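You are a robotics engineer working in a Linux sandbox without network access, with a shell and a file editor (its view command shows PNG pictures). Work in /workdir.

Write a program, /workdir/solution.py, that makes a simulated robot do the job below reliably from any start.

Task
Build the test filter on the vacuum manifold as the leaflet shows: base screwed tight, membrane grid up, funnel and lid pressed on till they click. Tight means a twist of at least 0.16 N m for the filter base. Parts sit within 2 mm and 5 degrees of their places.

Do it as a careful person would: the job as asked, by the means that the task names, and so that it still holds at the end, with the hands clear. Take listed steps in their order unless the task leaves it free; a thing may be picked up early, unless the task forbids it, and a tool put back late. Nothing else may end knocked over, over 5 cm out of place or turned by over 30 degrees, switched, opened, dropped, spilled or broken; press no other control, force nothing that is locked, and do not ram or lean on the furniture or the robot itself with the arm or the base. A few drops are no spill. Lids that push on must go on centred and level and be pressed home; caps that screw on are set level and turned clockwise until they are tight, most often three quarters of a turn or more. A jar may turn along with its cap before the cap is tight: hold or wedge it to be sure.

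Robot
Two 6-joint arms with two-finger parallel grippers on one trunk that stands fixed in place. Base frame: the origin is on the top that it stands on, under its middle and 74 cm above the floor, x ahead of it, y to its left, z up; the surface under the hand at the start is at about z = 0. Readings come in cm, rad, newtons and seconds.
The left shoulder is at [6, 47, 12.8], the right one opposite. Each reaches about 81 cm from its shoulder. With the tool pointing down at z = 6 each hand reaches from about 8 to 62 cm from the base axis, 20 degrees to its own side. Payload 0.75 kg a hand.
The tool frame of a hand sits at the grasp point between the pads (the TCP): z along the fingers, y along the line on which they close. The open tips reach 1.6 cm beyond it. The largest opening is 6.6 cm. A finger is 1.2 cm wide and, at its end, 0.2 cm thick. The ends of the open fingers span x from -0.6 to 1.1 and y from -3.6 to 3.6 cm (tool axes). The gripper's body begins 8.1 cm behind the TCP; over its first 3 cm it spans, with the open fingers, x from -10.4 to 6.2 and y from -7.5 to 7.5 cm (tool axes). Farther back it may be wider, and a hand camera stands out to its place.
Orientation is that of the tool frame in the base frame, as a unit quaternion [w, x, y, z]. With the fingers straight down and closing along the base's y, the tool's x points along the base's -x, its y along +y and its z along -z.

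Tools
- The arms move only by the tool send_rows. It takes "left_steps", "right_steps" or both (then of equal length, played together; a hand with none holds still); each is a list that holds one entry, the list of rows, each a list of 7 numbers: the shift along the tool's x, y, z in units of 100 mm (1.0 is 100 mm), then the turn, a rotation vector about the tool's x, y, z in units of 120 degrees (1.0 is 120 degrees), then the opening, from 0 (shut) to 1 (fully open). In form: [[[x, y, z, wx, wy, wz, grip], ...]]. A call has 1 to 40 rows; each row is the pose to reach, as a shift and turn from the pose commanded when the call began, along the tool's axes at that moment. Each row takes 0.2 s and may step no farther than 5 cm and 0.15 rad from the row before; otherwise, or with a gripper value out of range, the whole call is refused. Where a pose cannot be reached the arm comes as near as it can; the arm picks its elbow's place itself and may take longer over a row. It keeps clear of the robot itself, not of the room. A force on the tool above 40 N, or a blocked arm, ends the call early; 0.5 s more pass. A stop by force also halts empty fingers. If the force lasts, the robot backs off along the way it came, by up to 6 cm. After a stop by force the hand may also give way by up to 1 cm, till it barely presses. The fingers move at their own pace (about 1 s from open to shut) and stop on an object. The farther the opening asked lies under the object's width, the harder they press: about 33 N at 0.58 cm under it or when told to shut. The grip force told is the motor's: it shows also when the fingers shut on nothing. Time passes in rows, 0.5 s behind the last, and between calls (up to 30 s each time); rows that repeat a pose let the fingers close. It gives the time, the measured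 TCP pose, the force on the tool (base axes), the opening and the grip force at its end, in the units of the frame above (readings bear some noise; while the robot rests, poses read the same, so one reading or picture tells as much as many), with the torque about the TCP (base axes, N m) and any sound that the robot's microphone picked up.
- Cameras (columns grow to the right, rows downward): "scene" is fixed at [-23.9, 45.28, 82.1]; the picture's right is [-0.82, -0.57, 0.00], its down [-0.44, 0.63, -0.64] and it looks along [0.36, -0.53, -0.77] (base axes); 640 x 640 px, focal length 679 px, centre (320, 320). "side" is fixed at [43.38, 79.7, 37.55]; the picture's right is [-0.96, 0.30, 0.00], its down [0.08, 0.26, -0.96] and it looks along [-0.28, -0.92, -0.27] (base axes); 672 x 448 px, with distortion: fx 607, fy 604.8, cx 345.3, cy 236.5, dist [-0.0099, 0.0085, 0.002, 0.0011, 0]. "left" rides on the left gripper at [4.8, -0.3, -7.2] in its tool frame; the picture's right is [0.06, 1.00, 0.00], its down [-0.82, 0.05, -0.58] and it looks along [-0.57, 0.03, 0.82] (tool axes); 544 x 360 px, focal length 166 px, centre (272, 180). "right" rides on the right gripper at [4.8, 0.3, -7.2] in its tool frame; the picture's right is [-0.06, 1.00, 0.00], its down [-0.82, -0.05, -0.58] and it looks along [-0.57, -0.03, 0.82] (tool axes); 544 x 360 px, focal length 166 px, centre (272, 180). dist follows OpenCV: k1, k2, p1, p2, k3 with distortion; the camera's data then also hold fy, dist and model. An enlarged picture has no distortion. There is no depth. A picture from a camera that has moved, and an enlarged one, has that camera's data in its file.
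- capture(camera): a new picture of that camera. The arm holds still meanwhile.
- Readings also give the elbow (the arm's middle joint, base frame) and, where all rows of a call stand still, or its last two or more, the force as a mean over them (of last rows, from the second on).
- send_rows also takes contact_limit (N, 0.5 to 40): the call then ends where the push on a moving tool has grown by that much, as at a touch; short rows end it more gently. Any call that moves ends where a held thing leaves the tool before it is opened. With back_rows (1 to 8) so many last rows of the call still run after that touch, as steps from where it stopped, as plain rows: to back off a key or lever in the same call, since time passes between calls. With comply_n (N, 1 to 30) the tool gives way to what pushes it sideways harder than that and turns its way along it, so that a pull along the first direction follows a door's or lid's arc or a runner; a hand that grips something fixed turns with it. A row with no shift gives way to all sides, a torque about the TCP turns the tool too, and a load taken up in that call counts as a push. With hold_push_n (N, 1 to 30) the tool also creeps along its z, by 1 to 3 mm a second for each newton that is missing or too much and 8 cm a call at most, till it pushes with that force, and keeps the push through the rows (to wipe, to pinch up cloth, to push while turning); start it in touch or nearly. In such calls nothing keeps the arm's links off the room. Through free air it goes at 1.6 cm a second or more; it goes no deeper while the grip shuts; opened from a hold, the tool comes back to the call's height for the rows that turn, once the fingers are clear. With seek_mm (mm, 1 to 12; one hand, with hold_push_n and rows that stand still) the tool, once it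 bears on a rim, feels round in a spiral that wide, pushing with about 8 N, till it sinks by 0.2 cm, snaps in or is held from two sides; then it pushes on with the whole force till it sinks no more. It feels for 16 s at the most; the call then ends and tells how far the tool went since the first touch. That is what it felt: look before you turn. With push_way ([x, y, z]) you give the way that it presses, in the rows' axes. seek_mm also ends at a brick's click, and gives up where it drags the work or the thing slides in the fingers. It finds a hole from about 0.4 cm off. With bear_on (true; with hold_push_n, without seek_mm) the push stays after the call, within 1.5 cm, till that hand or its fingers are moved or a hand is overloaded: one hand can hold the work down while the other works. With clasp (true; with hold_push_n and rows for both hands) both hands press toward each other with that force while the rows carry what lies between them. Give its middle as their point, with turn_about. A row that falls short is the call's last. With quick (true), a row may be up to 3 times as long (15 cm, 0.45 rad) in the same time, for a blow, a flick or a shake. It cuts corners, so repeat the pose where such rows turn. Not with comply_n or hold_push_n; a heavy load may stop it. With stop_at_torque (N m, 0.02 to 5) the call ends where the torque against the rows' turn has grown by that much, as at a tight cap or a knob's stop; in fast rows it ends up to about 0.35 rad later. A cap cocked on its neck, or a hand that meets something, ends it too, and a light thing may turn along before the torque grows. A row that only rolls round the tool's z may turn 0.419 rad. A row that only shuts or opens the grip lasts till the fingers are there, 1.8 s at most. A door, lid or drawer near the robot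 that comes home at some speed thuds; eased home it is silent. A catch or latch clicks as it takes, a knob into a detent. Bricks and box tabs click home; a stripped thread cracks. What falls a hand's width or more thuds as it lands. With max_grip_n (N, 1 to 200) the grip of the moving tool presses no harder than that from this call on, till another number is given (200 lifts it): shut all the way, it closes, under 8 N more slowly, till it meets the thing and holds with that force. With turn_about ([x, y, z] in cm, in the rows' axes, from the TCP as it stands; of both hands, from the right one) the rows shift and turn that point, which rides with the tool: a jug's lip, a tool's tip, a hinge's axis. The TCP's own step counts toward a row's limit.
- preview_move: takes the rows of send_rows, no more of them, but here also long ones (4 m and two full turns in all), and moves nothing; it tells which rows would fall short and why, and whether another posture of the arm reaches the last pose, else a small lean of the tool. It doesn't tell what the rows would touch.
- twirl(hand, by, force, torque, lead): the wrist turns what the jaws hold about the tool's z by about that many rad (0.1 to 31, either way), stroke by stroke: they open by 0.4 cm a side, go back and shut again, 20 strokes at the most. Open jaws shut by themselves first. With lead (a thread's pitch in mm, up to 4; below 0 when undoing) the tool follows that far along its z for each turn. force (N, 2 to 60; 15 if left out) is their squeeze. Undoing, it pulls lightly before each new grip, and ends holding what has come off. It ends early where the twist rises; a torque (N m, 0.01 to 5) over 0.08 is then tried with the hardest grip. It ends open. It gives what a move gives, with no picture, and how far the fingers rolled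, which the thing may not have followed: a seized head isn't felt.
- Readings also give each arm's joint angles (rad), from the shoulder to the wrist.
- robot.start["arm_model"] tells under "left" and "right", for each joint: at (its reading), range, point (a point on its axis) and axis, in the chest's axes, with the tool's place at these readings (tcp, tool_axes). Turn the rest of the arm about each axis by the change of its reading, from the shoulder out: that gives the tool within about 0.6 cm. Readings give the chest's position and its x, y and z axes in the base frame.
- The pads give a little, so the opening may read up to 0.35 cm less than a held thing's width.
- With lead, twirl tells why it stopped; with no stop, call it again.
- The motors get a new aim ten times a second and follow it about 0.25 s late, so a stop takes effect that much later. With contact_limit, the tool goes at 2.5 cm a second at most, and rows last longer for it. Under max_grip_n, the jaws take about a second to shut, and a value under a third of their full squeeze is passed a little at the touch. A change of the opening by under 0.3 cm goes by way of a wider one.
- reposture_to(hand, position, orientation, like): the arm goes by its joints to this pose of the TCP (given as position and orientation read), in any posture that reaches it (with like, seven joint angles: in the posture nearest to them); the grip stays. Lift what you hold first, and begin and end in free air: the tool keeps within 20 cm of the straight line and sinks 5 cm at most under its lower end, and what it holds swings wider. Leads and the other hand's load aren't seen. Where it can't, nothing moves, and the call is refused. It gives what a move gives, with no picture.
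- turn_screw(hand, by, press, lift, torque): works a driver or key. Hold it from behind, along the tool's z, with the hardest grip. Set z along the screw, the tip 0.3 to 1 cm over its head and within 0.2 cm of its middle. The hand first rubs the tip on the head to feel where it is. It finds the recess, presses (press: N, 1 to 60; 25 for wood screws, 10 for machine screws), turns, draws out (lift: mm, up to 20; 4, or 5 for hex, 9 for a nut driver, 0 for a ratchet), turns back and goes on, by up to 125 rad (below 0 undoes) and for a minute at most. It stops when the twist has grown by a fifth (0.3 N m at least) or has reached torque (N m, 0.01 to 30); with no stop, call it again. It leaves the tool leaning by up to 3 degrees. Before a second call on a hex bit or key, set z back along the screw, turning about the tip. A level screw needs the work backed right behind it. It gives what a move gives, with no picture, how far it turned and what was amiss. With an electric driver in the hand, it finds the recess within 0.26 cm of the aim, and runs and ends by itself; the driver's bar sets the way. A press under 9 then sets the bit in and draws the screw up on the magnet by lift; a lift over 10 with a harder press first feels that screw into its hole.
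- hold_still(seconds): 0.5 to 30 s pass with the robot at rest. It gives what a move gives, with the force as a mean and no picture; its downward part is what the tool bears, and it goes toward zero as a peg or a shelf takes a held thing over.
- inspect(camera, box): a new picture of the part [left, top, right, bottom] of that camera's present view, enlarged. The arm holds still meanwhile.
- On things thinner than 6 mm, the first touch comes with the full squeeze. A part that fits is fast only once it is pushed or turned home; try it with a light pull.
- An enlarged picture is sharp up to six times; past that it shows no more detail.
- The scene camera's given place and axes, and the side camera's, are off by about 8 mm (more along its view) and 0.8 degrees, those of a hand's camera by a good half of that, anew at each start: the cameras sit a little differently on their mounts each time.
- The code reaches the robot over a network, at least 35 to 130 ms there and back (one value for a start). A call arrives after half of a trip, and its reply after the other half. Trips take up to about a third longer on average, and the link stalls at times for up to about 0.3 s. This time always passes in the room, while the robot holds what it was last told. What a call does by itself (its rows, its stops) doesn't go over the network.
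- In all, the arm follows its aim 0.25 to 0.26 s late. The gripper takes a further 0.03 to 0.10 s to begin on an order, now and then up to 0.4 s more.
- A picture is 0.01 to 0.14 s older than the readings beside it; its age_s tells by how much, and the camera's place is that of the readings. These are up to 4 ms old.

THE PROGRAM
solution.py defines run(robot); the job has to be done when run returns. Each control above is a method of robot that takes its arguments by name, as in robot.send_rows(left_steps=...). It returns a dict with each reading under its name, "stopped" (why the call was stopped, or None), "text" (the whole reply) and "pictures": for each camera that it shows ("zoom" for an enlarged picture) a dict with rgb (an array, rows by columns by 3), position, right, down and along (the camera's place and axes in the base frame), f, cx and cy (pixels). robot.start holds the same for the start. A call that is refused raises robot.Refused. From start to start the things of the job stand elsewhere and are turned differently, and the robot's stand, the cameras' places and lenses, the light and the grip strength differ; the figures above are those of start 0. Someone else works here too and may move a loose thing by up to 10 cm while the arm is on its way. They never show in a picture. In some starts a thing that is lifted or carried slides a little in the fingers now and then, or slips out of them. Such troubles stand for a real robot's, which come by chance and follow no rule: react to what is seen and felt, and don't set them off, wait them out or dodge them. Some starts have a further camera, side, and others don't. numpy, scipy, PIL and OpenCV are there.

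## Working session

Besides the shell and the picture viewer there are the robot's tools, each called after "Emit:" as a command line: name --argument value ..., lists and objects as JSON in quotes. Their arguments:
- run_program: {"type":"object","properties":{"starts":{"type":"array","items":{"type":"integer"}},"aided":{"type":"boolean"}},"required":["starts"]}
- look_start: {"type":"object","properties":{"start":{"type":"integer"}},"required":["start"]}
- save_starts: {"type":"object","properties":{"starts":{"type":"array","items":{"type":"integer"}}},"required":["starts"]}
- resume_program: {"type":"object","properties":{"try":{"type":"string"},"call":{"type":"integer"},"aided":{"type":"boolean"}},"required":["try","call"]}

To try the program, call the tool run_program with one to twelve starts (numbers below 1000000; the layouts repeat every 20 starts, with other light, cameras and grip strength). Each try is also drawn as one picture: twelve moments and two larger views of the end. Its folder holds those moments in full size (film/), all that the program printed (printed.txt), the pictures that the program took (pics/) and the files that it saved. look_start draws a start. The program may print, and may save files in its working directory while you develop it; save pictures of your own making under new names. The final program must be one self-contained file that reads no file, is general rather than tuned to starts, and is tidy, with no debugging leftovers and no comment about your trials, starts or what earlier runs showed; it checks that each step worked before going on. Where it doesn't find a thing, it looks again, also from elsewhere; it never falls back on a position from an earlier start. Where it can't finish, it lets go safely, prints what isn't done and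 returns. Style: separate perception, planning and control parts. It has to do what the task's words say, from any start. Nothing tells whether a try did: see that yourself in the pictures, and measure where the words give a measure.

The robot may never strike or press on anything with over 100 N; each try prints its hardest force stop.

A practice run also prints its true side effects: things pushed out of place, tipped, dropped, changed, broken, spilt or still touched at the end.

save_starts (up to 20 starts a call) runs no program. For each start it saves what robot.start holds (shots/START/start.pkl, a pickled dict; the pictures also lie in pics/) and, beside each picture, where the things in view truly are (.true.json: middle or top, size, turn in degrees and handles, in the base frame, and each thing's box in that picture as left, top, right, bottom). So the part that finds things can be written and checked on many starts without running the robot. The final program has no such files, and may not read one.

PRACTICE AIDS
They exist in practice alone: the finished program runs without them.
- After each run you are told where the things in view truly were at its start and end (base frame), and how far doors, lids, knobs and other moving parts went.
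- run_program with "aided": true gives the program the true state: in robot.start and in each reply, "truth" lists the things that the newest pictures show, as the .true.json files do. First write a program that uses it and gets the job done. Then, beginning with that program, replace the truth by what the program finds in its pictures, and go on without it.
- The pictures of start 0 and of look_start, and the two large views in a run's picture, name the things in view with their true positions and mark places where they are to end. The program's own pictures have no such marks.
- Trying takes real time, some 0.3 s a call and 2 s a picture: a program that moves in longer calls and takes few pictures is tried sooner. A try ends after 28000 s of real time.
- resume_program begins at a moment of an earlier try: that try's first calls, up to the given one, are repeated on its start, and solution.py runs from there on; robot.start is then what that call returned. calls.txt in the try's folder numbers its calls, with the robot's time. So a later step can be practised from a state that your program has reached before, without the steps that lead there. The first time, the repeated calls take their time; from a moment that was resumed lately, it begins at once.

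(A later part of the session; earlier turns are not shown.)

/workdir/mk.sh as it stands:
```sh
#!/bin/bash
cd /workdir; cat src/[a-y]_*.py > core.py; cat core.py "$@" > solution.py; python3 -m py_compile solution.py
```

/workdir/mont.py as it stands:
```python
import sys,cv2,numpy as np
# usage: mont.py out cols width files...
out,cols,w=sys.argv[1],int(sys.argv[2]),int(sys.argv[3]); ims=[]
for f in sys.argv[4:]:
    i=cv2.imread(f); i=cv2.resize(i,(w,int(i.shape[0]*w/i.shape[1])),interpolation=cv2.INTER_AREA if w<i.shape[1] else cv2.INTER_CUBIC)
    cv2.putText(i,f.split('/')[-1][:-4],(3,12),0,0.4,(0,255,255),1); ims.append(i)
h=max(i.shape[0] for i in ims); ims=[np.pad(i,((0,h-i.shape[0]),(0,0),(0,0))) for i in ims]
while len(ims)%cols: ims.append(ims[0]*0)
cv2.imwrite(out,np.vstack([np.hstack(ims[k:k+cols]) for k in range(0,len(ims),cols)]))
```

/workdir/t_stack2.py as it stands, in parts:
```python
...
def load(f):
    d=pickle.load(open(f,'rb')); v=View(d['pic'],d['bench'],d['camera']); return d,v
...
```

```bash
cd /workdir; cat hooks.py; cat dev.py; cat lg; ./mk.sh hooks.py
```

```text
import sys; sys.path.insert(0,'/workdir')
import dev; dev.hook(globals())
"""dev-only hooks: logs every call and saves every fit with an overlay"""
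import pickle, cv2, numpy as np, os, sys, time
np.set_printoptions(precision=2, suppress=True, linewidth=170)
OUT=open('log.txt','a'); N=[0]; CALL=[0]; TRUTH={}
def pr(*a): print(f'[{CALL[0]}]',*a,file=OUT,flush=True)
def tr(part):
    t=TRUTH.get(part.name.split()[-1]); return '' if t is None else f"T{t['centre'][:2]} z{t['foot_top_z'][0]} tilt{t['tilt']} yaw{t['yaw']}"
KEYS=('position','orientation','ft_force','mean force','ft_torque','width','grip_force','joint angles','elbow')
LIMIT=[2500]
class Abort(Exception): pass
class Spy:
    def __init__(s,r): s._r=r; s.start=r.start; s.Refused=r.Refused; s._t(r.start)
    def _t(s,r):
        for t in r.get('truth') or []: TRUTH[t['name'].split()[-1]]=t
    def __getattr__(s,n):
        def f(**k):
            if CALL[0]>LIMIT[0]: raise Abort()
            r=getattr(s._r,n)(**k); CALL[0]+=1; s._t(r)
            ex=[l for l in r['text'].split('\n') if not l.startswith(('time','chest','left joints','right joints','every row','stops so far','stopped')) and not l.split(':')[0].endswith(KEYS)]
            o={a:b for a,b in k.items() if 'steps' not in a and a not in('contact_limit','push_way')}
            if n=='preview_move':
                if ex: pr('preview',ex[0][22:100])
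            elif n in('inspect','capture'):
                if 'heard' in r['text']: pr(n,[l for l in ex if 'heard' in l])
            else:
                h='left' if 'left_steps' in k or k.get('hand')=='left' else 'right'
                if ex or r['stopped'] or o: pr('CALL',n if n!='send_rows' else '',o or '',('STOP '+r['stopped']) if r['stopped'] else '',[e[:120] for e in ex] or '',*[r.get(f'{h}_{x}','') for x in('position','ft_force','ft_torque','width')])
                else: pr('      .',h[0],len(k[h+'_steps'][0]),*[r.get(f'{h}_{x}','') for x in('position','ft_force','ft_torque','width')])
            return r
        return f
def overlay(G,view,cs,F,hidden):
    img=cv2.resize(view.rgb[:,:,::-1],None,fx=2,fy=2,interpolation=cv2.INTER_CUBIC)
    for c in cs:
        U=view.project(G['apply'](F.pose,c.points)); H=view.sample(hidden,U) if hidden is not None else 0*U[:,0]
        for u,h in zip(U,H):
            if np.all(abs(u)<1e4): cv2.circle(img,tuple(int(x) for x in np.round(((u+0.5)*2-0.5)*16)),36,(255,255,0) if h>.5 else (0,0,255),-1,cv2.LINE_AA,4)
    cv2.putText(img,f"{F.support:.2f} {F.count} t{np.degrees(G['tilt_of'](F.pose)):.0f}",(5,90),0,1.5,(0,255,255),3); return img
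def hook(G):
    fit=G['fit_shape']
    def fit_shape(view,shape,guess,shift,tilt,search=0.0,hidden=None,**k):
        F=fit(view,shape,guess,shift,tilt,search,hidden,**k); N[0]+=1; fr=sys._getframe(1); part=fr.f_locals.get('part')
        what=part.name.split()[-1] if part else fr.f_code.co_name.split('_')[-1]
        name=f'f{N[0]:03d}_{what}_{fr.f_back.f_code.co_name}'
        img=overlay(G,view,shape(G['apply'](G['inverse'](F.pose),view.camera[:3,3])),F,hidden); cv2.imwrite(name+'.jpg',img,[cv2.IMWRITE_JPEG_QUALITY,80])
        arm=fr.f_locals.get('self')
        pickle.dump(dict(pic=view.picture,bench=view.bench,camera=view.camera,guess=guess,pose=F.pose,hidden=None if hidden is None else np.packbits(hidden>.5),args=(shift,tilt,search),truth=dict(TRUTH),call=CALL[0],support=F.support,tool=getattr(arm,'pose',None),hand=getattr(arm,'name',None),width=getattr(arm,'width',None)),open(name+'.pk','wb'))
        pr('  ',name,f'sup {F.support:.2f} n {F.count}','pos',F.pose[:3,3],'d',F.pose[:3,3]-guess[:3,3],'tilt',np.degrees(G['turn_between'](G['UP'],F.pose[:3,2]))[:2].round(1),tr(part) if part else '')
        return F
    G['fit_shape']=fit_shape
    anyw=G['fit_any_way_up']
    def fit_any(view,part,spot,hidden):
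        F=anyw(view,part,spot,hidden); N[0]+=1; name=f'f{N[0]:03d}_{part.name.split()[-1]}_any'
        img=overlay(G,view,G['solid_contours'](part,G['apply'](G['inverse'](F.pose),view.camera[:3,3])),F,hidden); cv2.imwrite(name+'.jpg',img,[cv2.IMWRITE_JPEG_QUALITY,80])
        pickle.dump(dict(pic=view.picture,bench=view.bench,camera=view.camera,spot=spot,pose=F.pose,hidden=np.packbits(hidden>.5),truth=dict(TRUTH),call=CALL[0],support=F.support),open(name+'.pk','wb'))
        pr('  ',name,f'sup {F.support:.2f} n {F.count}','mid',G['apply'](F.pose,G['UP']*part.height/2),'tilt %.0f'%np.degrees(G['tilt_of'](F.pose)),tr(part)); return F
    G['fit_any_way_up']=fit_any
    init=G['View'].__init__
    def vinit(s,picture,bench,camera=None): init(s,picture,bench,camera); s.picture=picture; s.bench=bench
    G['View'].__init__=vinit
    def wrap(cls,name,after=None,before=None):
        f=getattr(G.get(cls),name,None)
        if f is None: return
        def g(s,*a,**k):
            c=CALL[0]
            if before: before(s,*a,**k)
            try: r=f(s,*a,**k)
            except G['Trouble'] as t:
                if not getattr(t,'seen',0): t.seen=1; pr('!!!',name,t)
                raise
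            if after: after(s,r,CALL[0]-c,*a,**k)
            return r
        setattr(G[cls],name,g)
    deg=lambda P:np.degrees(P[:2,2]).round(1)
    wrap('Arm','settle',lambda s,r,n,goal,*a,**k:pr('   settle',n,'err mm',(G['offset'](goal,s.pose)[:3]*10).round(1),'deg %.1f'%np.degrees(np.linalg.norm(G['offset'](goal,s.pose)[3:]))))
    cur=[None]
    def begin(s,p): cur[0]=p; pr('=====',p.name,tr(p))
    wrap('Job','install',before=begin)
    wrap('Job','go_over',lambda s,r,n,arm,part,spot,*a:pr('over',arm.hand,spot[:3,3],r and 'yaw %.0f lean %.0f'%(np.degrees(r[0]),np.degrees(G['lean'](r[1]))),n,'calls'))
    wrap('Job','measure_hold',lambda s,r,n,*a,**k:pr('   hold',G['inverse'](s.load.hold)[:3,3],deg(G['inverse'](s.load.hold)),s.load.arm.width))
    wrap('Job','misfit',lambda s,r,n,*a:pr('misfit',r[:3,3],deg(r),tr(s.load.part)))
    def placed(s,r,n,part):
        m=None if r is None else G['inverse'](s.bench.seat(part))@r
        pr('PLACED',*(['none'] if m is None else [m[:3,3],deg(m)]),'snaps',s.link.snaps,tr(part))
    wrap('Job','find_on_stack',placed)
    wrap('Job','survey',lambda s,r,n,eye,*a,**k:pr('seen',eye.name,r,n,{p.name.split()[-1]:x[:2,3].round(1).tolist() for p,x in s.bench.poses.items()}))
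    wrap('Job','prepare',lambda s,r,n:pr('SITE',s.bench.site[:2,3],s.bench.manifold[:2,3],'shift',(s.scene.camera-s.scene.mount)[:2,3]))
    for n in('regrip','stroke','put_down','set_on','recover','grasp','release','press_lid','refasten_funnel','finish'): wrap('Job',n,before=lambda s,*a,n=n,**k:pr(n))
    run=G['run']
    def run2(robot):
        t=time.time(); c=time.process_time()
        try: run(Spy(robot))
        except Abort: print('DEV ABORT')
        finally: pr('END real %.0f cpu %.0f'%(time.time()-t,time.process_time()-c))
    G['run']=run2
#!/bin/bash
# brief log: ./lg runs/NNN_startS [extra-regex]
grep -aE "=====|!!!|PLACED|heard|STOP|END|put_down|twirl|${2:-zzzz}" $1/log.txt | cut -c1-${W:-170}
```

Emit:
run_program --starts '[204,205,212,213,214,215,216,217,218,219,220,221]' --aided true

```text
start 204: the program ran to its end; ended at 637 s after 698 calls; force stops 0; side effects: none; picture: runs/041_start204/film.png
truly, at the start (base frame, cm): support disc middle [24.1, 39.6, 0.5], turned -73.0 degrees; membrane ring middle [5.7, -9.3, 0.5], turned 128.0 degrees; filter base middle [20.1, -17.1, 1.8], turned -146.0 degrees; filter funnel middle [9.1, 12.6, 3.8], turned 50.0 degrees; vented lid middle [16.2, 28.8, 1.3], turned 50.0 degrees
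truly, at the end (base frame, cm): support disc middle [18.0, 5.0, 11.2], turned -49.0 degrees; membrane ring middle [18.0, 5.0, 11.6], turned -142.0 degrees; filter base middle [18.0, 5.0, 9.3], turned -1.0 degrees; filter funnel middle [18.0, 5.0, 14.5], turned 138.0 degrees; vented lid middle [18.0, 5.0, 18.8], turned 111.0 degrees
The filter is built.

start 205: the program ran to its end; ended at 899 s after 1018 calls; force stops 1, the hardest at 49 N; side effects: none; picture: runs/041_start205/film.png
truly, at the start (base frame, cm): support disc middle [1.5, 8.7, 0.5], turned -96.0 degrees; membrane ring middle [25.8, -7.9, 0.5], turned -130.0 degrees; filter base middle [15.4, -15.4, 1.8], turned 73.0 degrees; filter funnel middle [3.7, -11.6, 3.8], turned -136.0 degrees; vented lid middle [24.7, 19.9, 1.3], turned 10.0 degrees; leaflet middle [47.2, -3.9, 13.3], turned -96.0 degrees
truly, at the end (base frame, cm): support disc middle [18.0, 5.0, 11.2], turned -27.0 degrees; membrane ring middle [18.0, 5.0, 11.6], turned -96.0 degrees; filter base middle [18.0, 5.0, 9.3], turned 133.0 degrees; filter funnel middle [18.0, 5.0, 14.5], turned -87.0 degrees; vented lid middle [18.0, 5.0, 18.8], turned 69.0 degrees
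The filter is built.

start 212: the program ran to its end; ended at 656 s after 717 calls; force stops 0; side effects: none; picture: runs/041_start212/film.png
truly, at the start (base frame, cm): support disc middle [31.0, 9.1, 0.5], turned 149.0 degrees; membrane ring middle [25.3, 23.0, 0.5], turned -76.0 degrees; filter base middle [22.5, 13.5, 1.8], turned 134.0 degrees; filter funnel middle [16.4, -8.6, 3.8], turned 64.0 degrees; vented lid middle [14.3, -21.5, 1.3], turned -28.0 degrees
truly, at the end (base frame, cm): support disc middle [12.0, 5.0, 11.2], turned -155.0 degrees; membrane ring middle [12.0, 5.0, 11.6], turned -24.0 degrees; filter base middle [12.0, 5.0, 9.3], turned -153.0 degrees; filter funnel middle [12.0, 5.0, 14.5], turned 95.0 degrees; vented lid middle [12.0, 5.0, 18.8], turned 31.0 degrees
The filter is built.

start 213: the program ran to its end; ended at 586 s after 673 calls; force stops 0; side effects: none; picture: runs/041_start213/film.png
truly, at the start (base frame, cm): support disc middle [7.8, 7.1, 0.5], turned 143.0 degrees; membrane ring middle [28.8, 4.2, 0.5], turned -121.0 degrees; filter base middle [14.0, -9.1, 1.8], turned -40.0 degrees; filter funnel middle [26.6, 22.9, 3.8], turned -30.0 degrees; vented lid middle [19.3, 41.7, 1.3], turned -4.0 degrees
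truly, at the end (base frame, cm): support disc middle [18.0, 5.0, 11.2], turned -40.0 degrees; membrane ring middle [18.0, 5.0, 11.6], turned -75.0 degrees; filter base middle [18.0, 5.0, 9.3], turned 105.0 degrees; filter funnel middle [18.0, 5.0, 14.5], turned 20.0 degrees; vented lid middle [18.0, 5.0, 18.8], turned 15.0 degrees
The filter is built.

start 214: the program ran to its end; ended at 811 s after 911 calls; force stops 0; side effects: none; picture: runs/041_start214/film.png
truly, at the start (base frame, cm): support disc middle [10.3, 6.3, 0.5], turned 103.0 degrees; membrane ring middle [18.9, -41.1, 0.5], turned -3.0 degrees; filter base middle [25.1, -23.9, 1.8], turned -106.0 degrees; filter funnel middle [11.9, 24.0, 3.8], turned -71.0 degrees; vented lid middle [22.7, 10.4, 1.3], turned -148.0 degrees; leaflet middle [46.3, -11.5, 13.3], turned -87.0 degrees
truly, at the end (base frame, cm): support disc middle [18.0, -5.0, 11.2], turned -145.0 degrees; membrane ring middle [18.0, -5.0, 11.6], turned -27.0 degrees; filter base middle [18.0, -5.0, 9.3], turned -148.0 degrees; filter funnel middle [18.0, -5.0, 14.5], turned -120.0 degrees; vented lid middle [18.0, -5.0, 18.8], turned 167.0 degrees; leaflet middle [46.3, -11.5, 13.3], turned -87.0 degrees
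support disc: it is not seen clearly
The filter is built.

start 215: the program ran to its end; ended at 798 s after 925 calls; force stops 0; side effects: none; picture: runs/041_start215/film.png
truly, at the start (base frame, cm): support disc middle [19.9, 12.5, 0.5], turned 85.0 degrees; membrane ring middle [9.0, -8.5, 0.5], turned -27.0 degrees; filter base middle [17.2, -22.2, 1.8], turned 120.0 degrees; filter funnel middle [0.4, 29.7, 3.8], turned -39.0 degrees; vented lid middle [8.9, 12.8, 1.3], turned -94.0 degrees; leaflet middle [43.3, 7.0, 13.3], turned -79.0 degrees
truly, at the end (base frame, cm): support disc middle [18.1, -5.0, 11.2], turned 54.0 degrees; membrane ring middle [18.0, -5.0, 11.6], turned -11.0 degrees; filter base middle [18.0, -5.0, 9.3], turned 51.0 degrees; filter funnel middle [18.0, -5.0, 14.5], turned 116.0 degrees; vented lid middle [18.0, -5.0, 18.8], turned -85.0 degrees
filter funnel: it is not seen clearly
The filter is built.

start 216: the program ran to its end; ended at 786 s after 853 calls; force stops 0; side effects: none; picture: runs/041_start216/film.png
truly, at the start (base frame, cm): support disc middle [28.0, 10.9, 0.5], turned 34.0 degrees; membrane ring middle [18.6, -24.1, 0.5], turned 106.0 degrees; filter base middle [27.0, -33.6, 1.8], turned 145.0 degrees; filter funnel middle [7.0, -11.0, 3.8], turned -91.0 degrees; vented lid middle [11.2, 9.9, 1.3], turned 48.0 degrees; leaflet middle [43.9, -14.9, 13.3], turned -86.0 degrees
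truly, at the end (base frame, cm): support disc middle [18.0, -5.0, 11.2], turned -96.0 degrees; membrane ring middle [18.0, -4.9, 11.6], turned 38.0 degrees; filter base middle [18.0, -5.0, 9.3], turned 109.0 degrees; filter funnel middle [18.0, -5.0, 14.5], turned -167.0 degrees; vented lid middle [18.0, -5.0, 18.8], turned -50.0 degrees; leaflet middle [43.9, -14.9, 13.3], turned -86.0 degrees
The filter is built.

start 217: the program ran to its end; ended at 570 s after 658 calls; force stops 0; side effects: none; picture: runs/041_start217/film.png
truly, at the start (base frame, cm): support disc middle [26.0, 5.1, 0.5], turned -139.0 degrees; membrane ring middle [24.0, 13.5, 0.5], turned -40.0 degrees; filter base middle [4.7, 12.4, 1.8], turned 89.0 degrees; filter funnel middle [20.2, -19.2, 3.8], turned -136.0 degrees; vented lid middle [20.2, -8.8, 1.3], turned 90.0 degrees
truly, at the end (base frame, cm): support disc middle [12.0, 5.0, 11.2], turned -58.0 degrees; membrane ring middle [12.0, 5.0, 11.6], turned 24.0 degrees; filter base middle [12.0, 5.0, 9.3], turned -157.0 degrees; filter funnel middle [12.0, 5.0, 14.5], turned -69.0 degrees; vented lid middle [12.0, 5.0, 18.8], turned 147.0 degrees
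filter base: it is not seen clearly
The filter is built.

start 218: the program ran to its end; ended at 817 s after 939 calls; force stops 0; side effects: none; picture: runs/041_start218/film.png
truly, at the start (base frame, cm): support disc middle [9.2, -0.7, 0.5], turned 115.0 degrees; membrane ring middle [14.5, -35.0, 0.5], turned -112.0 degrees; filter base middle [2.3, -14.4, 1.8], turned -175.0 degrees; filter funnel middle [13.9, 19.0, 3.8], turned -79.0 degrees; vented lid middle [35.8, 28.6, 1.3], turned -179.0 degrees; leaflet middle [36.4, -1.8, 13.3], turned -99.0 degrees
truly, at the end (base frame, cm): support disc middle [18.0, -5.0, 11.2], turned 120.0 degrees; membrane ring middle [18.0, -5.0, 11.6], turned -168.0 degrees; filter base middle [18.0, -5.0, 9.3], turned 127.0 degrees; filter funnel middle [18.0, -5.0, 14.5], turned -167.0 degrees; vented lid middle [18.0, -5.0, 18.8], turned 10.0 degrees
The filter is built.

start 219: the program ran to its end; ended at 653 s after 757 calls; force stops 0; side effects: none; picture: runs/041_start219/film.png
truly, at the start (base frame, cm): support disc middle [5.0, -14.6, 0.5], turned 107.0 degrees; membrane ring middle [24.3, 10.7, 0.5], turned -101.0 degrees; filter base middle [15.3, 12.8, 1.8], turned -94.0 degrees; filter funnel middle [23.4, -4.0, 3.8], turned 62.0 degrees; vented lid middle [30.6, -34.7, 1.3], turned 159.0 degrees
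truly, at the end (base frame, cm): support disc middle [12.0, -5.0, 11.2], turned -91.0 degrees; membrane ring middle [12.0, -5.0, 11.6], turned 143.0 degrees; filter base middle [12.0, -5.0, 9.3], turned 149.0 degrees; filter funnel middle [12.0, -5.0, 14.5], turned -82.0 degrees; vented lid middle [12.0, -5.0, 18.8], turned 132.0 degrees
The filter is built.

start 220: the program ran to its end; ended at 684 s after 789 calls; force stops 0; side effects: none; picture: runs/041_start220/film.png
truly, at the start (base frame, cm): support disc middle [31.2, 22.0, 0.5], turned 89.0 degrees; membrane ring middle [16.1, -36.8, 0.5], turned -167.0 degrees; filter base middle [28.6, -19.3, 1.8], turned 140.0 degrees; filter funnel middle [28.5, 1.0, 3.8], turned 145.0 degrees; vented lid middle [10.1, 32.0, 1.3], turned 159.0 degrees; leaflet middle [51.2, -4.2, 13.3], turned -89.0 degrees
truly, at the end (base frame, cm): support disc middle [18.0, -5.0, 11.2], turned -57.0 degrees; membrane ring middle [18.0, -5.0, 11.6], turned 150.0 degrees; filter base middle [18.0, -5.0, 9.3], turned 92.0 degrees; filter funnel middle [18.0, -5.0, 14.5], turned 78.0 degrees; vented lid middle [18.0, -5.0, 18.8], turned 106.0 degrees
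The filter is built.

start 221: the program ran to its end; ended at 928 s after 1019 calls; force stops 0; side effects: none; picture: runs/041_start221/film.png
truly, at the start (base frame, cm): support disc middle [32.0, 16.6, 0.5], turned -159.0 degrees; membrane ring middle [6.0, -33.7, 0.5], turned -25.0 degrees; filter base middle [1.5, -14.9, 1.8], turned -6.0 degrees; filter funnel middle [19.5, 15.7, 3.8], turned 66.0 degrees; vented lid middle [0.2, 23.3, 1.3], turned -119.0 degrees; leaflet middle [43.5, -14.8, 13.3], turned -103.0 degrees
truly, at the end (base frame, cm): support disc middle [18.0, -5.0, 11.2], turned 150.0 degrees; membrane ring middle [18.0, -5.0, 11.6], turned -114.0 degrees; filter base middle [18.0, -5.0, 9.3], turned -68.0 degrees; filter funnel middle [18.0, -5.0, 14.5], turned 6.0 degrees; vented lid middle [18.0, -5.0, 18.8], turned -143.0 degrees; leaflet middle [43.5, -14.8, 13.3], turned -103.0 degrees
The filter is built.
```

```bash
cd /workdir; W=200 ./lg runs/041_start205 | head -40; n=$(grep -an "force on the tool" runs/041_start205/log.txt | head -1 | cut -d: -f1); sed -n "$((n-22)),$((n+14))p" runs/041_start205/log.txt | cut -c1-230
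```

```text
[100] ===== filter base T[15.4, -15.4] z0.0 tilt0 yaw73.0
[148] put_down
[403] CALL  {'stop_at_torque': 0.22} STOP stopped in row 29 (left hand): the torque grew by the amount asked; the commanded pose is now the measured one  [18.02, 5.02, 10.48] [-0.2, -2.7, 1.0] [0.43, 
[412] CALL  {'stop_at_torque': 0.22} STOP stopped in row 3 (left hand): the torque grew by the amount asked; the commanded pose is now the measured one  [17.82, 5.3, 10.29] [-1.1, 2.6, 0.0] [-0.2, 0.1
[434] PLACED [ 0.05 -0.04  0.06] [-0.  -0.1] snaps 0 T[18.0, 5.0] z7.5 tilt0 yaw133.0
[434] ===== support disc T[1.5, 8.7] z0.0 tilt0 yaw-96.0
[469] put_down
[482] CALL   STOP stopped in row 1 (left hand): the force on the tool passed its limit at 49 N (the readings are from after the stop); the commanded pose is now the measured one  [8.38, 26.02, 2.12] [
[557] PLACED [-0.02  0.08  0.05] [-0.1  0.4] snaps 0 T[18.0, 5.0] z10.7 tilt0 yaw-27.0
[557] ===== membrane ring T[25.8, -7.9] z0.0 tilt0 yaw-130.0
[594] put_down
[702] PLACED [ 0.02  0.   -0.03] [-0.2  1.1] snaps 0 T[18.0, 5.0] z11.1 tilt0 yaw-97.0
[702] ===== filter funnel T[3.7, -11.6] z0.0 tilt0 yaw-136.0
[750] put_down
[854] CALL  {'hold_push_n': 3}  ['heard: snap'] [18.11, 5.2, 17.11] [1.3, -10.3, 6.1] [0.25, -0.06, -0.03] 5.69
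[869] PLACED [ 0.02 -0.01  0.04] [ 0.  -0.1] snaps 1 T[18.0, 5.0] z10.7 tilt0 yaw-87.0
[869] ===== vented lid T[24.7, 19.9] z0.0 tilt0 yaw10.0
[955] PLACED [0.01 0.07 0.16] [-0.   0.1] snaps 1 T[18.0, 5.0] z17.7 tilt0 yaw69.0
[957] PLACED [0.01 0.07 0.17] [-0.   0.1] snaps 1 T[18.0, 5.0] z17.7 tilt0 yaw69.0
[964] CALL    ['heard: snap, pop'] [18.17, 5.3, 22.09] [1.5, -5.5, 16.1] [0.18, 0.1, 0.01] 0.0
[968] PLACED [-0.01  0.07  0.05] [-0.1  0.2] snaps 1 T[18.0, 5.0] z17.5 tilt0 yaw69.0
[997] CALL    ['heard: snap'] [17.87, 4.91, 16.87] [2.7, -9.2, 13.2] [0.6, 0.11, 0.02] 5.61
[1016] PLACED [0.01 0.04 0.06] [-0.   0.2] snaps 2 T[18.0, 5.0] z17.5 tilt0 yaw69.0
[1018] END real 773 cpu 59
[466]       . l 1 [1.42, 9.17, 2.66] [0.1, 0.9, -6.2] [-0.01, -0.02, -0.02] 4.06
[467]       . l 1 [1.39, 8.84, 3.44] [0.0, -1.2, -5.2] [-0.03, -0.01, -0.05] 4.06
[468]       . l 1 [1.39, 8.83, 4.04] [-0.6, 0.4, -6.8] [-0.27, -0.02, -0.03] 4.06
[468]    settle 5 err mm [-0.1 -0.5 -2.5] deg 0.8
[469]    f138_disc_measure_hold sup 0.89 n 49 pos [1.6  8.49 2.03] d [0.04 0.   0.05] tilt [-1.   1.6] T[1.6, 8.7] z1.7 tilt0 yaw-96.0
[469]    hold [ 0.03 -0.    2.04] [-8.7  0.1] 4.06
[469] put_down
[471]       . l 12 [7.73, 25.68, 5.79] [0.2, -9.2, -0.1] [0.27, -0.04, -0.02] 4.06
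[471] over left [ 8. 26.  0.] yaw -85 lean 9 2 calls
[472]       . l 1 [7.9, 26.11, 5.67] [-0.2, -9.3, 0.5] [0.2, -0.05, -0.03] 4.06
[473]       . l 1 [8.06, 26.16, 5.48] [-0.2, 0.1, 5.4] [0.29, 0.02, -0.02] 4.06
[474]       . l 1 [7.99, 26.27, 4.51] [1.2, -1.3, 5.2] [0.24, 0.0, -0.01] 4.06
[475]       . l 1 [8.0, 26.18, 3.79] [-1.0, -0.8, 5.1] [0.29, -0.01, -0.01] 4.06
[476]       . l 1 [7.98, 26.28, 3.38] [1.0, -0.4, 6.3] [0.24, 0.07, 0.05] 4.06
[476]    settle 5 err mm [0.1 0.  1.6] deg 0.5
[477]       . l 1 [7.98, 26.36, 2.92] [0.2, 2.6, 3.8] [0.1, 0.01, -0.02] 4.06
[478]       . l 1 [7.98, 26.16, 2.75] [-0.7, -0.6, 6.0] [0.25, 0.06, 0.05] 4.06
[479]       . l 1 [7.98, 26.25, 2.32] [-0.1, -0.9, 5.5] [0.27, 0.04, 0.04] 4.06
[480]       . l 1 [7.98, 26.25, 2.13] [1.5, 0.4, 13.6] [0.27, 0.18, 0.01] 4.06
[481]       . l 1 [7.97, 26.08, 2.1] [0.3, 4.8, 20.2] [0.37, 0.29, 0.0] 4.06
[481]    settle 5 err mm [-0.  -2.  15.8] deg 0.8
[481] release
[482] CALL   STOP stopped in row 1 (left hand): the force on the tool passed its limit at 49 N (the readings are from after the stop); the commanded pose is now the measured one  [8.38, 26.02, 2.12] [-0.6, -4.3, 2.4] [0.25, 0.0, -
[483]       . l 1 [8.33, 26.29, 2.1] [1.2, -2.1, -7.9] [-0.2, -0.02, -0.03] 6.62
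[484]       . l 1 [8.41, 26.3, 2.53] [0.9, -1.9, -7.6] [-0.04, 0.06, 0.01] 6.62
[485]       . l 1 [8.35, 26.1, 3.01] [1.1, -0.5, -8.6] [-0.27, 0.03, 0.05] 6.62
[486]       . l 1 [8.35, 26.07, 3.56] [-0.5, -1.5, -6.9] [-0.17, -0.03, -0.01] 6.62
[486]    settle 4 err mm [-0.3  0.5 -5.3] deg 0.4
[488]    f139_ring_identify sup 0.94 n 147 pos [25.26 -8.71  0.6 ] d [-0.69 -0.36  0.6 ] tilt [ 0.9 -1.1] T[25.8, -7.9] z0.0 tilt0 yaw-130.0
[489]    f140_funnel_identify sup 0.64 n 138 pos [  2.4  -13.05   1.33] d [-1.15 -1.55  1.33] tilt [-0.8  0.5] T[3.7, -11.6] z0.0 tilt0 yaw-136.0
[490]    f141_lid_identify sup 0.71 n 98 pos [23.85 18.96  1.07] d [-0.7  -1.04  1.07] tilt [ 0.2 -0.5] T[24.7, 19.9] z0.0 tilt0 yaw10.0
[491]    f142_disc_identify sup 0.23 n 17 pos [20.  -0.6  1.6] d [-0.7   0.75  1.6 ] tilt [-0.2 -0.2] T[8.4, 25.9] z0.0 tilt0 yaw-112.0
[492]    f143_disc_identify sup 0.23 n 17 pos [14.75 -1.94  0.  ] d [-0.35 -0.59  0.  ] tilt [-0.7 -0.3] T[8.4, 25.9] z0.0 tilt0 yaw-112.0
[493]    f144_disc_identify sup 0.18 n 13 pos [14.77 11.29 -0.01] d [-0.33  0.04 -0.01] tilt [-0.1  0.1] T[8.4, 25.9] z0.0 tilt0 yaw-112.0
[494]    f145_disc_identify sup 0.19 n 14 pos [ 18.95 -25.77   1.  ] d [1.75 0.43 1.  ] tilt [-0.  -0.1] T[8.4, 25.9] z0.0 tilt0 yaw-112.0
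[495]    f146_disc_identify sup 0.22 n 16 pos [ 28.93 -21.51   0.5 ] d [-0.17 -0.21  0.5 ] tilt [-0.1 -0.4] T[8.4, 25.9] z0.0 tilt0 yaw-112.0
[496]    f147_disc_identify sup 0.09 n 7 pos [ 30.64 -27.38   0.  ] d [ 0.14 -0.13  0.  ] tilt [0. 0.] T[8.4, 25.9] z0.0 tilt0 yaw-112.0
```

```bash
cd /workdir; for f in runs/03[0-9]_*/log.txt runs/041_*/log.txt; do grep -a -B2 "force on the tool passed" $f | grep -av '!!!' | sed "s|^|$(basename $(dirname $f)) |" | sed 's/(the readings.*measured one//' | cut -c1-190; done | head -70; ls -d runs/03[0-9]_* runs/041_* | wc -l
```

```text
033_start139 [176] stroke
033_start139 [177]       . r 3 [11.3, -3.44, 10.77] [-0.8, -4.7, 1.8] [-0.31, -0.03, 0.02] 6.6
033_start139 [178] CALL   STOP stopped in row 9 (right hand): the force on the tool passed its limit at 65 N   [8.26, -4.43, 10.55] [-0.2, 1.3, 1.5] [-0.29, 0.08, 0.03] 6.6
033_start139 [179] CALL   STOP stopped in row 5 (right hand): the force on the tool passed its limit at 59 N   [7.68, -5.33, 10.63] [0.0, 1.1, 1.0] [-0.28, 0.11, 0.0] 6.6
034_start149 [386]    settle 8 err mm [ 1.5  2.1 12. ] deg 1.6
034_start149 [386] release
034_start149 [387] CALL   STOP stopped in row 1 (right hand): the force on the tool passed its limit at 49 N   [24.81, -22.96, 1.28] [1.1, -2.6, 0.4] [0.18, -0.09, 0.05] 4.79
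035_start158 [121]       . r 1 [18.19, -5.64, 10.82] [1.2, 1.6, -21.9] [0.61, -0.44, 0.03] 5.5
035_start158 [122]       . r 1 [18.19, -5.64, 10.83] [2.1, 3.5, -32.7] [0.78, -0.9, -0.01] 5.5
035_start158 [123] CALL   STOP stopped in row 1 (right hand): the force on the tool passed its limit at 47 N   [18.18, -5.64, 10.83] [-1.6, -3.7, -3.5] [0.11, 0.05, -0.05] 5.5
035_start158 --
035_start158 [127]       . r 1 [18.18, -5.64, 10.84] [-1.8, -4.5, -19.2] [0.58, -0.36, -0.03] 5.5
035_start158 [128]       . r 1 [18.18, -5.64, 10.84] [-1.2, 1.1, -28.2] [0.59, -0.7, -0.05] 5.5
035_start158 [129] CALL   STOP stopped in row 1 (right hand): the force on the tool passed its limit at 45 N   [18.18, -5.63, 10.85] [-1.1, -2.8, -2.9] [0.14, -0.07, -0.02] 5.5
035_start158 --
035_start158 [134]       . r 1 [18.18, -5.64, 10.86] [0.9, 1.1, -26.3] [0.51, -0.51, -0.02] 5.5
035_start158 [135]       . r 1 [18.18, -5.64, 10.86] [2.2, 6.7, -37.7] [0.64, -0.68, 0.01] 5.5
035_start158 [136] CALL   STOP stopped in row 1 (right hand): the force on the tool passed its limit at 53 N   [18.18, -5.63, 10.86] [-1.6, -4.2, -4.5] [0.11, -0.02, -0.01] 5.47
035_start158 --
035_start158 [137]       . r 3 [18.18, -5.63, 10.86] [-1.1, -3.8, -4.1] [0.26, -0.03, -0.02] 5.47
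035_start158 [137] put_down
035_start158 [139] CALL   STOP stopped in row 4 (right hand): the force on the tool passed its limit at 58 N   [18.16, -5.63, 10.88] [2.0, 8.1, 8.2] [-0.46, 0.37, -0.04] 5.49
035_start158 --
035_start158 [143]       . r 1 [18.17, -5.63, 10.87] [-1.4, -5.0, -16.6] [0.38, -0.18, -0.03] 5.45
035_start158 [144]       . r 1 [18.17, -5.63, 10.88] [-1.0, -3.0, -28.8] [0.62, -0.49, 0.0] 5.45
035_start158 [145] CALL   STOP stopped in row 1 (right hand): the force on the tool passed its limit at 43 N   [18.17, -5.62, 10.88] [-1.2, -4.6, -3.9] [0.26, -0.18, -0.04] 5.45
035_start158 --
035_start158 [149]       . r 1 [18.17, -5.63, 10.88] [-2.2, -6.2, -17.1] [0.58, -0.32, 0.02] 5.45
035_start158 [150]       . r 1 [18.17, -5.63, 10.88] [-0.2, -1.7, -29.5] [0.72, -0.7, 0.04] 5.45
035_start158 [151] CALL   STOP stopped in row 1 (right hand): the force on the tool passed its limit at 44 N   [18.17, -5.62, 10.88] [-1.6, -5.5, -3.1] [0.3, -0.17, -0.03] 5.45
035_start158 --
035_start158 [152]       . r 3 [18.17, -5.62, 10.88] [-1.6, -4.9, -4.1] [0.32, -0.19, -0.02] 5.45
035_start158 [152] put_down
035_start158 [154] CALL   STOP stopped in row 4 (right hand): the force on the tool passed its limit at 47 N   [18.17, -5.61, 10.88] [0.9, 5.8, 5.4] [-0.08, -0.67, 0.03] 5.45
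035_start158 --
035_start158 [155] ===== filter base T[18.0, -5.0] z8.1 tilt0 yaw53.0
035_start158 [155] put_down
035_start158 [157] CALL   STOP stopped in row 4 (right hand): the force on the tool passed its limit at 56 N   [18.16, -5.61, 10.86] [2.0, 7.5, 7.9] [-0.27, -0.19, -0.01] 5.45
035_start158 --
035_start158 [158] ===== filter base T[18.0, -5.0] z8.1 tilt0 yaw53.0
035_start158 [158] put_down
035_start158 [160] CALL   STOP stopped in row 4 (right hand): the force on the tool passed its limit at 46 N   [18.16, -5.6, 10.86] [1.5, 7.9, 7.8] [-0.07, -0.62, 0.01] 5.48
035_start158 --
035_start158 [161] finish
035_start158 [161] put_down
035_start158 [163] CALL   STOP stopped in row 4 (right hand): the force on the tool passed its limit at 54 N   [18.15, -5.6, 10.83] [3.3, 10.1, 8.2] [-0.4, 0.02, -0.05] 5.47
035_start159 [186]       . r 1 [11.4, -4.41, 10.67] [-0.1, -2.4, -31.7] [0.61, -0.47, -0.02] 5.49
035_start159 [187]       . r 1 [11.4, -4.41, 10.68] [-0.1, 7.2, -35.8] [0.59, -0.57, 0.02] 5.5
035_start159 [188] CALL   STOP stopped in row 1 (right hand): the force on the tool passed its limit at 57 N   [11.4, -4.42, 10.68] [-0.1, -1.4, 1.4] [-0.18, 0.26, -0.01] 5.5
035_start159 --
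035_start159 [193]       . r 1 [11.4, -4.42, 10.68] [-1.4, -0.5, -27.9] [0.74, -0.48, -0.01] 5.49
035_start159 [194]       . r 1 [11.4, -4.42, 10.69] [-1.3, 4.6, -38.1] [0.67, -0.65, -0.01] 5.49
035_start159 [195] CALL   STOP stopped in row 1 (right hand): the force on the tool passed its limit at 52 N   [11.4, -4.42, 10.68] [0.4, -1.4, 1.9] [-0.07, 0.07, 0.0] 5.54
035_start159 --
035_start159 [200]       . r 1 [11.4, -4.41, 10.68] [0.0, 0.3, -28.8] [0.65, -0.36, -0.01] 5.54
035_start159 [201]       . r 1 [11.4, -4.41, 10.69] [-1.6, 2.2, -38.7] [0.84, -0.96, -0.01] 5.54
035_start159 [202] CALL   STOP stopped in row 1 (right hand): the force on the tool passed its limit at 49 N   [11.4, -4.41, 10.68] [-0.9, -3.1, -0.7] [0.14, -0.06, -0.04] 5.54
035_start159 --
035_start159 [203]       . r 3 [11.4, -4.41, 10.68] [0.1, -1.8, -0.6] [0.09, -0.14, -0.01] 5.54
035_start159 [203] put_down
035_start159 [205] CALL   STOP stopped in row 4 (right hand): the force on the tool passed its limit at 57 N   [11.4, -4.4, 10.65] [-0.6, 6.5, 7.9] [-0.32, -0.27, 0.0] 5.55
035_start159 --
035_start159 [210]       . r 1 [11.39, -4.4, 10.66] [-0.3, -0.3, -29.0] [0.69, -0.52, -0.02] 5.54
035_start159 [211]       . r 1 [11.39, -4.39, 10.66] [-0.2, 1.7, -40.2] [0.92, -0.94, -0.01] 5.54
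035_start159 [212] CALL   STOP stopped in row 1 (right hand): the force on the tool passed its limit at 50 N   [11.4, -4.39, 10.64] [-0.7, 0.4, 2.2] [0.0, -0.43, 0.0] 5.54
035_start159 --
035_start159 [213] ===== filter base T[12.0, -5.0] z8.1 tilt0 yaw65.0
035_start159 [213] put_down
035_start159 [215] CALL   STOP stopped in row 3 (right hand): the force on the tool passed its limit at 47 N   [11.39, -4.38, 10.61] [-1.0, 2.7, 1.9] [-0.02, -0.43, -0.06] 5.54
035_start159 --
114
```

```bash
cd /workdir; python3 - <<'E'
import re,glob,numpy as np
rows=[]
for f in sorted(glob.glob('runs/03[4-9]_*/log.txt')+glob.glob('runs/041_*/log.txt')):
    L=open(f,errors='ignore').read().split('\n'); mode=None
    for i,l in enumerate(L):
        if l.endswith('put_down'): mode='pd'
        if l.endswith('] release') and mode=='pd':
            mode=None
            prev=[x for x in L[i-8:i] if '      . ' in x]
            nxt=L[i+1]
            g=lambda s:[list(map(float,x.split(','))) for x in re.findall(r'\[(-?[\d.]+, -?[\d.]+, -?[\d.]+)\]',s)]
            try:
                a=g(prev[-1]); b=g(nxt); a2=g(prev[-2])
                rows.append((a2[1][2],a[1][2],b[0][2]-a[0][2],b[1][2],np.hypot(b[0][0]-a[0][0],b[0][1]-a[0][1])))
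            except Exception as e: pass
R=np.array(rows); print(len(R)); np.set_printoptions(precision=2,suppress=True)
print('cols: f before last, f last, dz on opening, f after, lateral')
for p in (0,5,25,50,75,95,100): print(p,np.percentile(R,p,axis=0))
E
```

```text
214
cols: f before last, f last, dz on opening, f after, lateral
0 [ 2.6   3.1  -1.43 -1.9   0.  ]
5 [ 8.66 11.77 -0.95 -1.1   0.01]
25 [12.5  14.9  -0.46 -0.1   0.02]
50 [14.45 17.3   0.    0.95  0.04]
75 [16.1  19.62  0.02  3.77  0.32]
95 [17.7  23.9   0.04 15.73  0.75]
100 [18.   30.6   0.13 24.9   1.12]
```

```bash
cd /workdir; cat runs/040_start204/printed.txt; ls runs/040_start204/pics | wc -l; ls runs/040_start204/pics | grep png | sed -n 1,110p | tr '\n' ' '; ls runs/040_start204/film; sed -n 60,260p runs/040_start204/calls.txt | awk '{printf "%s:%s:%s ", $1,$2,substr($4,1,4)}'
```

```text
filter base: it is not seen clearly
filter base: it is not seen clearly
filter base: stopped in row 4 (left hand): the force on the tool passed its limit at 49 N (the readings are from after the stop); the commanded pose is now the measured one
support disc: stopped in row 1 (left hand): the held thing left the tool; the commanded pose is now the measured one
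filter funnel: stopped in row 8 (left hand): the held thing left the tool; the commanded pose is now the measured one
The filter is built.
580
000_left.png 000_right.png 000_scene.png 000_side.png 003_left.png 004_zoom.png 009_right.png 010_zoom.png 012_scene.png 015_left.png 016_zoom.png 017_left.png 018_zoom.png 020_zoom.png 021_zoom.png 022_zoom.png 023_scene.png 024_zoom.png 025_zoom.png 026_zoom.png 027_zoom.png 028_zoom.png 029_zoom.png 030_zoom.png 031_zoom.png 032_zoom.png 033_zoom.png 037_scene.png 038_zoom.png 039_zoom.png 040_zoom.png 041_zoom.png 042_zoom.png 043_zoom.png 044_zoom.png 045_zoom.png 046_zoom.png 047_zoom.png 051_left.png 052_zoom.png 053_zoom.png 054_zoom.png 055_scene.png 056_zoom.png 057_zoom.png 058_zoom.png 059_zoom.png 060_zoom.png 067_right.png 068_zoom.png 069_zoom.png 070_zoom.png 074_zoom.png 086_right.png 087_zoom.png 088_zoom.png 089_zoom.png 090_scene.png 091_zoom.png 092_zoom.png 093_zoom.png 094_zoom.png 095_zoom.png 096_zoom.png 1004_zoom.png 1005_zoom.png 1011_zoom.png 1012_zoom.png 1024_zoom.png 1025_zoom.png 102_right.png 103_zoom.png 1041_zoom.png 1042_zoom.png 1043_scene.png 1044_zoom.png 1048_left.png 1049_zoom.png 104_zoom.png 1052_zoom.png 1057_zoom.png 1062_zoom.png 1064_zoom.png 1070_zoom.png 1075_zoom.png 1078_zoom.png 1079_zoom.png 107_zoom.png 1080_zoom.png 1086_zoom.png 1087_zoom.png 1092_zoom.png 1093_zoom.png 1094_zoom.png 1095_zoom.png 1101_zoom.png 1102_zoom.png 1103_zoom.png 1104_zoom.png 1120_zoom.png 1121_zoom.png 113_zoom.png 115_zoom.png 121_zoom.png 126_zoom.png 128_zoom.png 148_zoom.png 154_zoom.png 157_zoom.png 162_zoom.png 00_0s.png
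01_34s.png
02_69s.png
03_119s.png
04_184s.png
05_289s.png
06_417s.png
07_533s.png
08_630s.png
09_738s.png
10_817s.png
11_949s.png
60:42.9:prev 61:46.1:send 62:46.1:capt 63:46.3:insp 64:46.5:insp 65:46.8:insp 66:47.2:prev 67:49.0:send 68:49.1:insp 69:50.5:send 70:51.3:send 71:52.1:send 72:52.9:send 73:53.7:send 74:54.5:send 75:55.4:send 76:56.2:send 77:57.0:send 78:58.0:send 79:58.1:capt 80:58.3:insp 81:58.5:insp 82:58.8:insp 83:59.2:capt 84:59.6:insp 85:59.9:insp 86:61.4:insp 87:61.9:insp 88:62.4:insp 89:63.0:insp 90:64.3:send 91:64.8:prev 92:69.4:send 93:69.5:capt 94:69.7:insp 95:69.9:insp 96:70.3:prev 97:72.5:send 98:72.6:insp 99:73.5:send 100:74.2:send 101:75.0:send 102:75.8:send 103:75.9:insp 104:76.8:send 105:76.9:insp 106:77.7:send 107:78.5:send 108:79.3:send 109:80.1:send 110:80.2:insp 111:81.0:send 112:81.8:send 113:82.6:send 114:83.4:send 115:83.5:insp 116:84.3:send 117:84.4:insp 118:85.2:send 119:86.0:send 120:86.8:send 121:87.6:send 122:88.4:send 123:89.2:send 124:90.0:send 125:90.8:send 126:91.5:send 127:92.4:send 128:93.2:send 129:93.9:send 130:94.7:send 131:95.5:send 132:96.3:send 133:97.1:send 134:97.2:insp 135:98.0:send 136:98.8:send 137:99.6:send 138:100.4:send 139:101.3:send 140:101.3:insp 141:102.2:send 142:102.3:insp 143:103.7:send 144:104.5:send 145:105.3:send 146:106.1:send 147:106.2:insp 148:106.7:prev 149:112.5:send 150:113.3:send 151:114.1:send 152:114.9:send 153:115.7:send 154:116.5:send 155:117.3:send 156:118.1:send 157:118.8:send 158:119.7:send 159:120.4:send 160:121.4:send 161:122.2:send 162:123.0:send 163:124.4:send 164:125.2:send 165:126.0:send 166:126.8:send 167:127.6:send 168:128.4:send 169:129.2:send 170:130.0:send 171:130.8:send 172:131.6:send 173:132.3:send 174:133.2:send 175:133.9:send 176:134.7:send 177:135.5:send 178:135.6:capt 179:136.0:insp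 180:136.1:insp 181:136.6:insp 182:137.5:insp 183:138.9:send 184:139.5:prev 185:144.1:send 186:144.5:prev 187:149.7:send 188:149.8:capt 189:149.9:insp 190:150.2:insp 191:150.5:insp 192:150.8:prev 193:153.0:send 194:153.1:insp 195:154.0:send 196:154.8:send 197:155.6:send 198:155.7:insp 199:156.6:send 200:157.4:send 201:158.2:send 202:159.0:send 203:159.1:insp 204:159.9:send 205:160.0:insp 206:160.8:send 207:161.7:send 208:162.5:send 209:162.6:insp 210:164.0:send 211:164.8:send 212:165.6:send 213:166.4:send 214:167.2:send 215:168.0:send 216:168.1:insp 217:168.5:prev 218:174.5:send 219:174.6:insp 220:174.8:insp 221:175.1:insp 222:175.9:send 223:176.8:send 224:177.6:send 225:178.3:send 226:179.2:send 227:179.9:send 228:180.7:send 229:181.5:send 230:182.3:send 231:182.4:insp 232:182.7:insp 233:183.5:send 234:184.3:send 235:185.1:send 236:185.9:send 237:186.7:send 238:187.5:send 239:188.3:send 240:189.1:send 241:189.9:send 242:190.7:send 243:191.5:send 244:192.3:send 245:193.1:send 246:193.9:send 247:194.7:send 248:194.8:insp 249:195.2:insp 250:196.0:send 251:196.8:send 252:197.6:send 253:198.4:send 254:200.4:send 255:200.5:insp 256:200.6:insp 257:207.3:send 258:209.1:send 259:209.2:insp 260:210.2:send 
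```

View /workdir/runs/040_start204/film.png

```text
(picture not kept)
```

```bash
cd /workdir; sed -n 256,420p runs/040_start204/calls.txt | awk '{printf "%s:%s:%s ", $1,$2,substr($4,1,4)}'; echo; ls runs/040_start204/pics | grep png | sort -n | awk -F_ '$1>=260 && $1<=400' | tr '\n' ' '
```

```text
256:200.6:insp 257:207.3:send 258:209.1:send 259:209.2:insp 260:210.2:send 261:211.0:send 262:211.8:send 263:212.6:send 264:216.1:send 265:216.1:insp 266:217.1:send 267:217.9:send 268:218.7:send 269:219.5:send 270:220.3:send 271:221.3:send 272:222.7:send 273:231.9:send 274:233.7:send 275:233.8:insp 276:234.7:send 277:235.5:send 278:236.3:send 279:237.1:send 280:237.9:send 281:238.7:send 282:239.5:send 283:242.9:send 284:243.0:insp 285:243.9:send 286:244.8:send 287:245.6:send 288:246.4:send 289:248.3:send 290:259.1:send 291:261.3:send 292:261.4:insp 293:262.4:send 294:263.2:send 295:264.0:send 296:264.8:send 297:265.6:send 298:266.4:send 299:267.1:send 300:270.5:send 301:270.6:insp 302:272.2:send 303:272.7:prev 304:274.1:send 305:275.2:send 306:276.9:send 307:277.6:send 308:278.4:send 309:279.2:send 310:280.0:send 311:280.8:send 312:281.6:send 313:282.4:send 314:283.2:send 315:284.0:send 316:284.8:send 317:285.6:send 318:288.6:send 319:288.7:insp 320:289.0:insp 321:289.1:insp 322:289.9:send 323:290.7:send 324:291.5:send 325:292.3:send 326:292.4:insp 327:293.2:send 328:294.2:send 329:295.0:send 330:295.9:send 331:296.7:send 332:297.5:send 333:297.6:insp 334:298.4:send 335:299.2:send 336:300.0:send 337:300.8:send 338:300.9:insp 339:302.3:send 340:302.4:insp 341:302.5:insp 342:307.1:send 343:308.9:send 344:309.0:insp 345:310.0:send 346:310.9:send 347:314.2:send 348:314.3:insp 349:315.3:send 350:316.1:send 351:316.9:send 352:317.7:send 353:318.5:send 354:320.1:send 355:331.7:send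 356:333.9:send 357:334.0:insp 358:334.8:send 359:335.6:send 360:336.4:send 361:337.2:send 362:338.0:send 363:338.8:send 364:339.6:send 365:340.4:send 366:341.2:send 367:342.0:send 368:342.8:send 369:346.1:send 370:346.2:insp 371:347.1:send 372:347.9:send 373:348.7:send 374:349.4:send 375:350.2:send 376:351.0:send 377:352.9:send 378:364.5:send 379:366.4:send 380:366.4:insp 381:367.3:send 382:368.1:send 383:368.9:send 384:369.7:send 385:370.5:send 386:371.3:send 387:372.2:send 388:375.6:send 389:375.8:insp 390:376.6:send 391:377.4:send 392:378.8:send 393:387.1:send 394:389.0:send 395:389.1:insp 396:389.9:send 397:390.7:send 398:391.5:send 399:392.3:send 400:393.1:send 401:393.9:send 402:394.7:send 403:395.4:send 404:398.8:send 405:398.9:insp 406:399.8:send 407:400.6:send 408:401.4:send 409:402.1:send 410:402.9:send 411:403.7:send 412:405.3:send 413:416.5:send 414:418.3:send 415:418.4:insp 416:419.3:send 417:420.1:send 418:420.9:send 419:421.6:send 420:422.4:send 
273_zoom.png 274_zoom.png 280_zoom.png 281_zoom.png 285_zoom.png 291_zoom.png 303_zoom.png 312_zoom.png 322_zoom.png 331_zoom.png 351_zoom.png 352_zoom.png 353_zoom.png 358_zoom.png 365_zoom.png 370_zoom.png 372_zoom.png 373_zoom.png 377_zoom.png 381_zoom.png 391_zoom.png 
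```

```bash
cd /workdir; P=runs/040_start204/pics; python3 mont.py tmp/m.png 3 520 $P/303_zoom.png $P/312_zoom.png $P/322_zoom.png $P/331_zoom.png $P/351_zoom.png $P/353_zoom.png; for n in 303 312 322 331 351; do python3 -c "
import json;d=json.load(open('$P/${n}_zoom.json'));print($n,{k:v for k,v in d.items() if k in('position','along','right','f','age_s')})"; done
```

```text
303 {'position': [16.74, 9.71, 18.15], 'right': [0.9588, 0.2832, 0.019], 'along': [0.1789, -0.5506, -0.8153], 'f': 397.6, 'age_s': 0.086}
312 {'position': [17.45, 0.62, 17.02], 'right': [-0.9854, 0.1701, -0.0088], 'along': [0.1087, 0.5885, -0.8011], 'f': 397.6, 'age_s': 0.116}
322 {'position': [16.82, 9.58, 17.36], 'right': [0.9606, 0.2777, 0.0116], 'along': [0.1753, -0.5727, -0.8008], 'f': 397.6, 'age_s': 0.102}
331 {'position': [17.22, 0.29, 17.02], 'right': [-0.9854, 0.17, -0.0125], 'along': [0.11, 0.578, -0.8086], 'f': 397.6, 'age_s': 0.085}
351 {'position': [13.29, 4.74, 21.97], 'right': [-0.0683, 0.9976, 0.0052], 'along': [0.5853, 0.0443, -0.8096], 'f': 429.7, 'age_s': 0.106}
```

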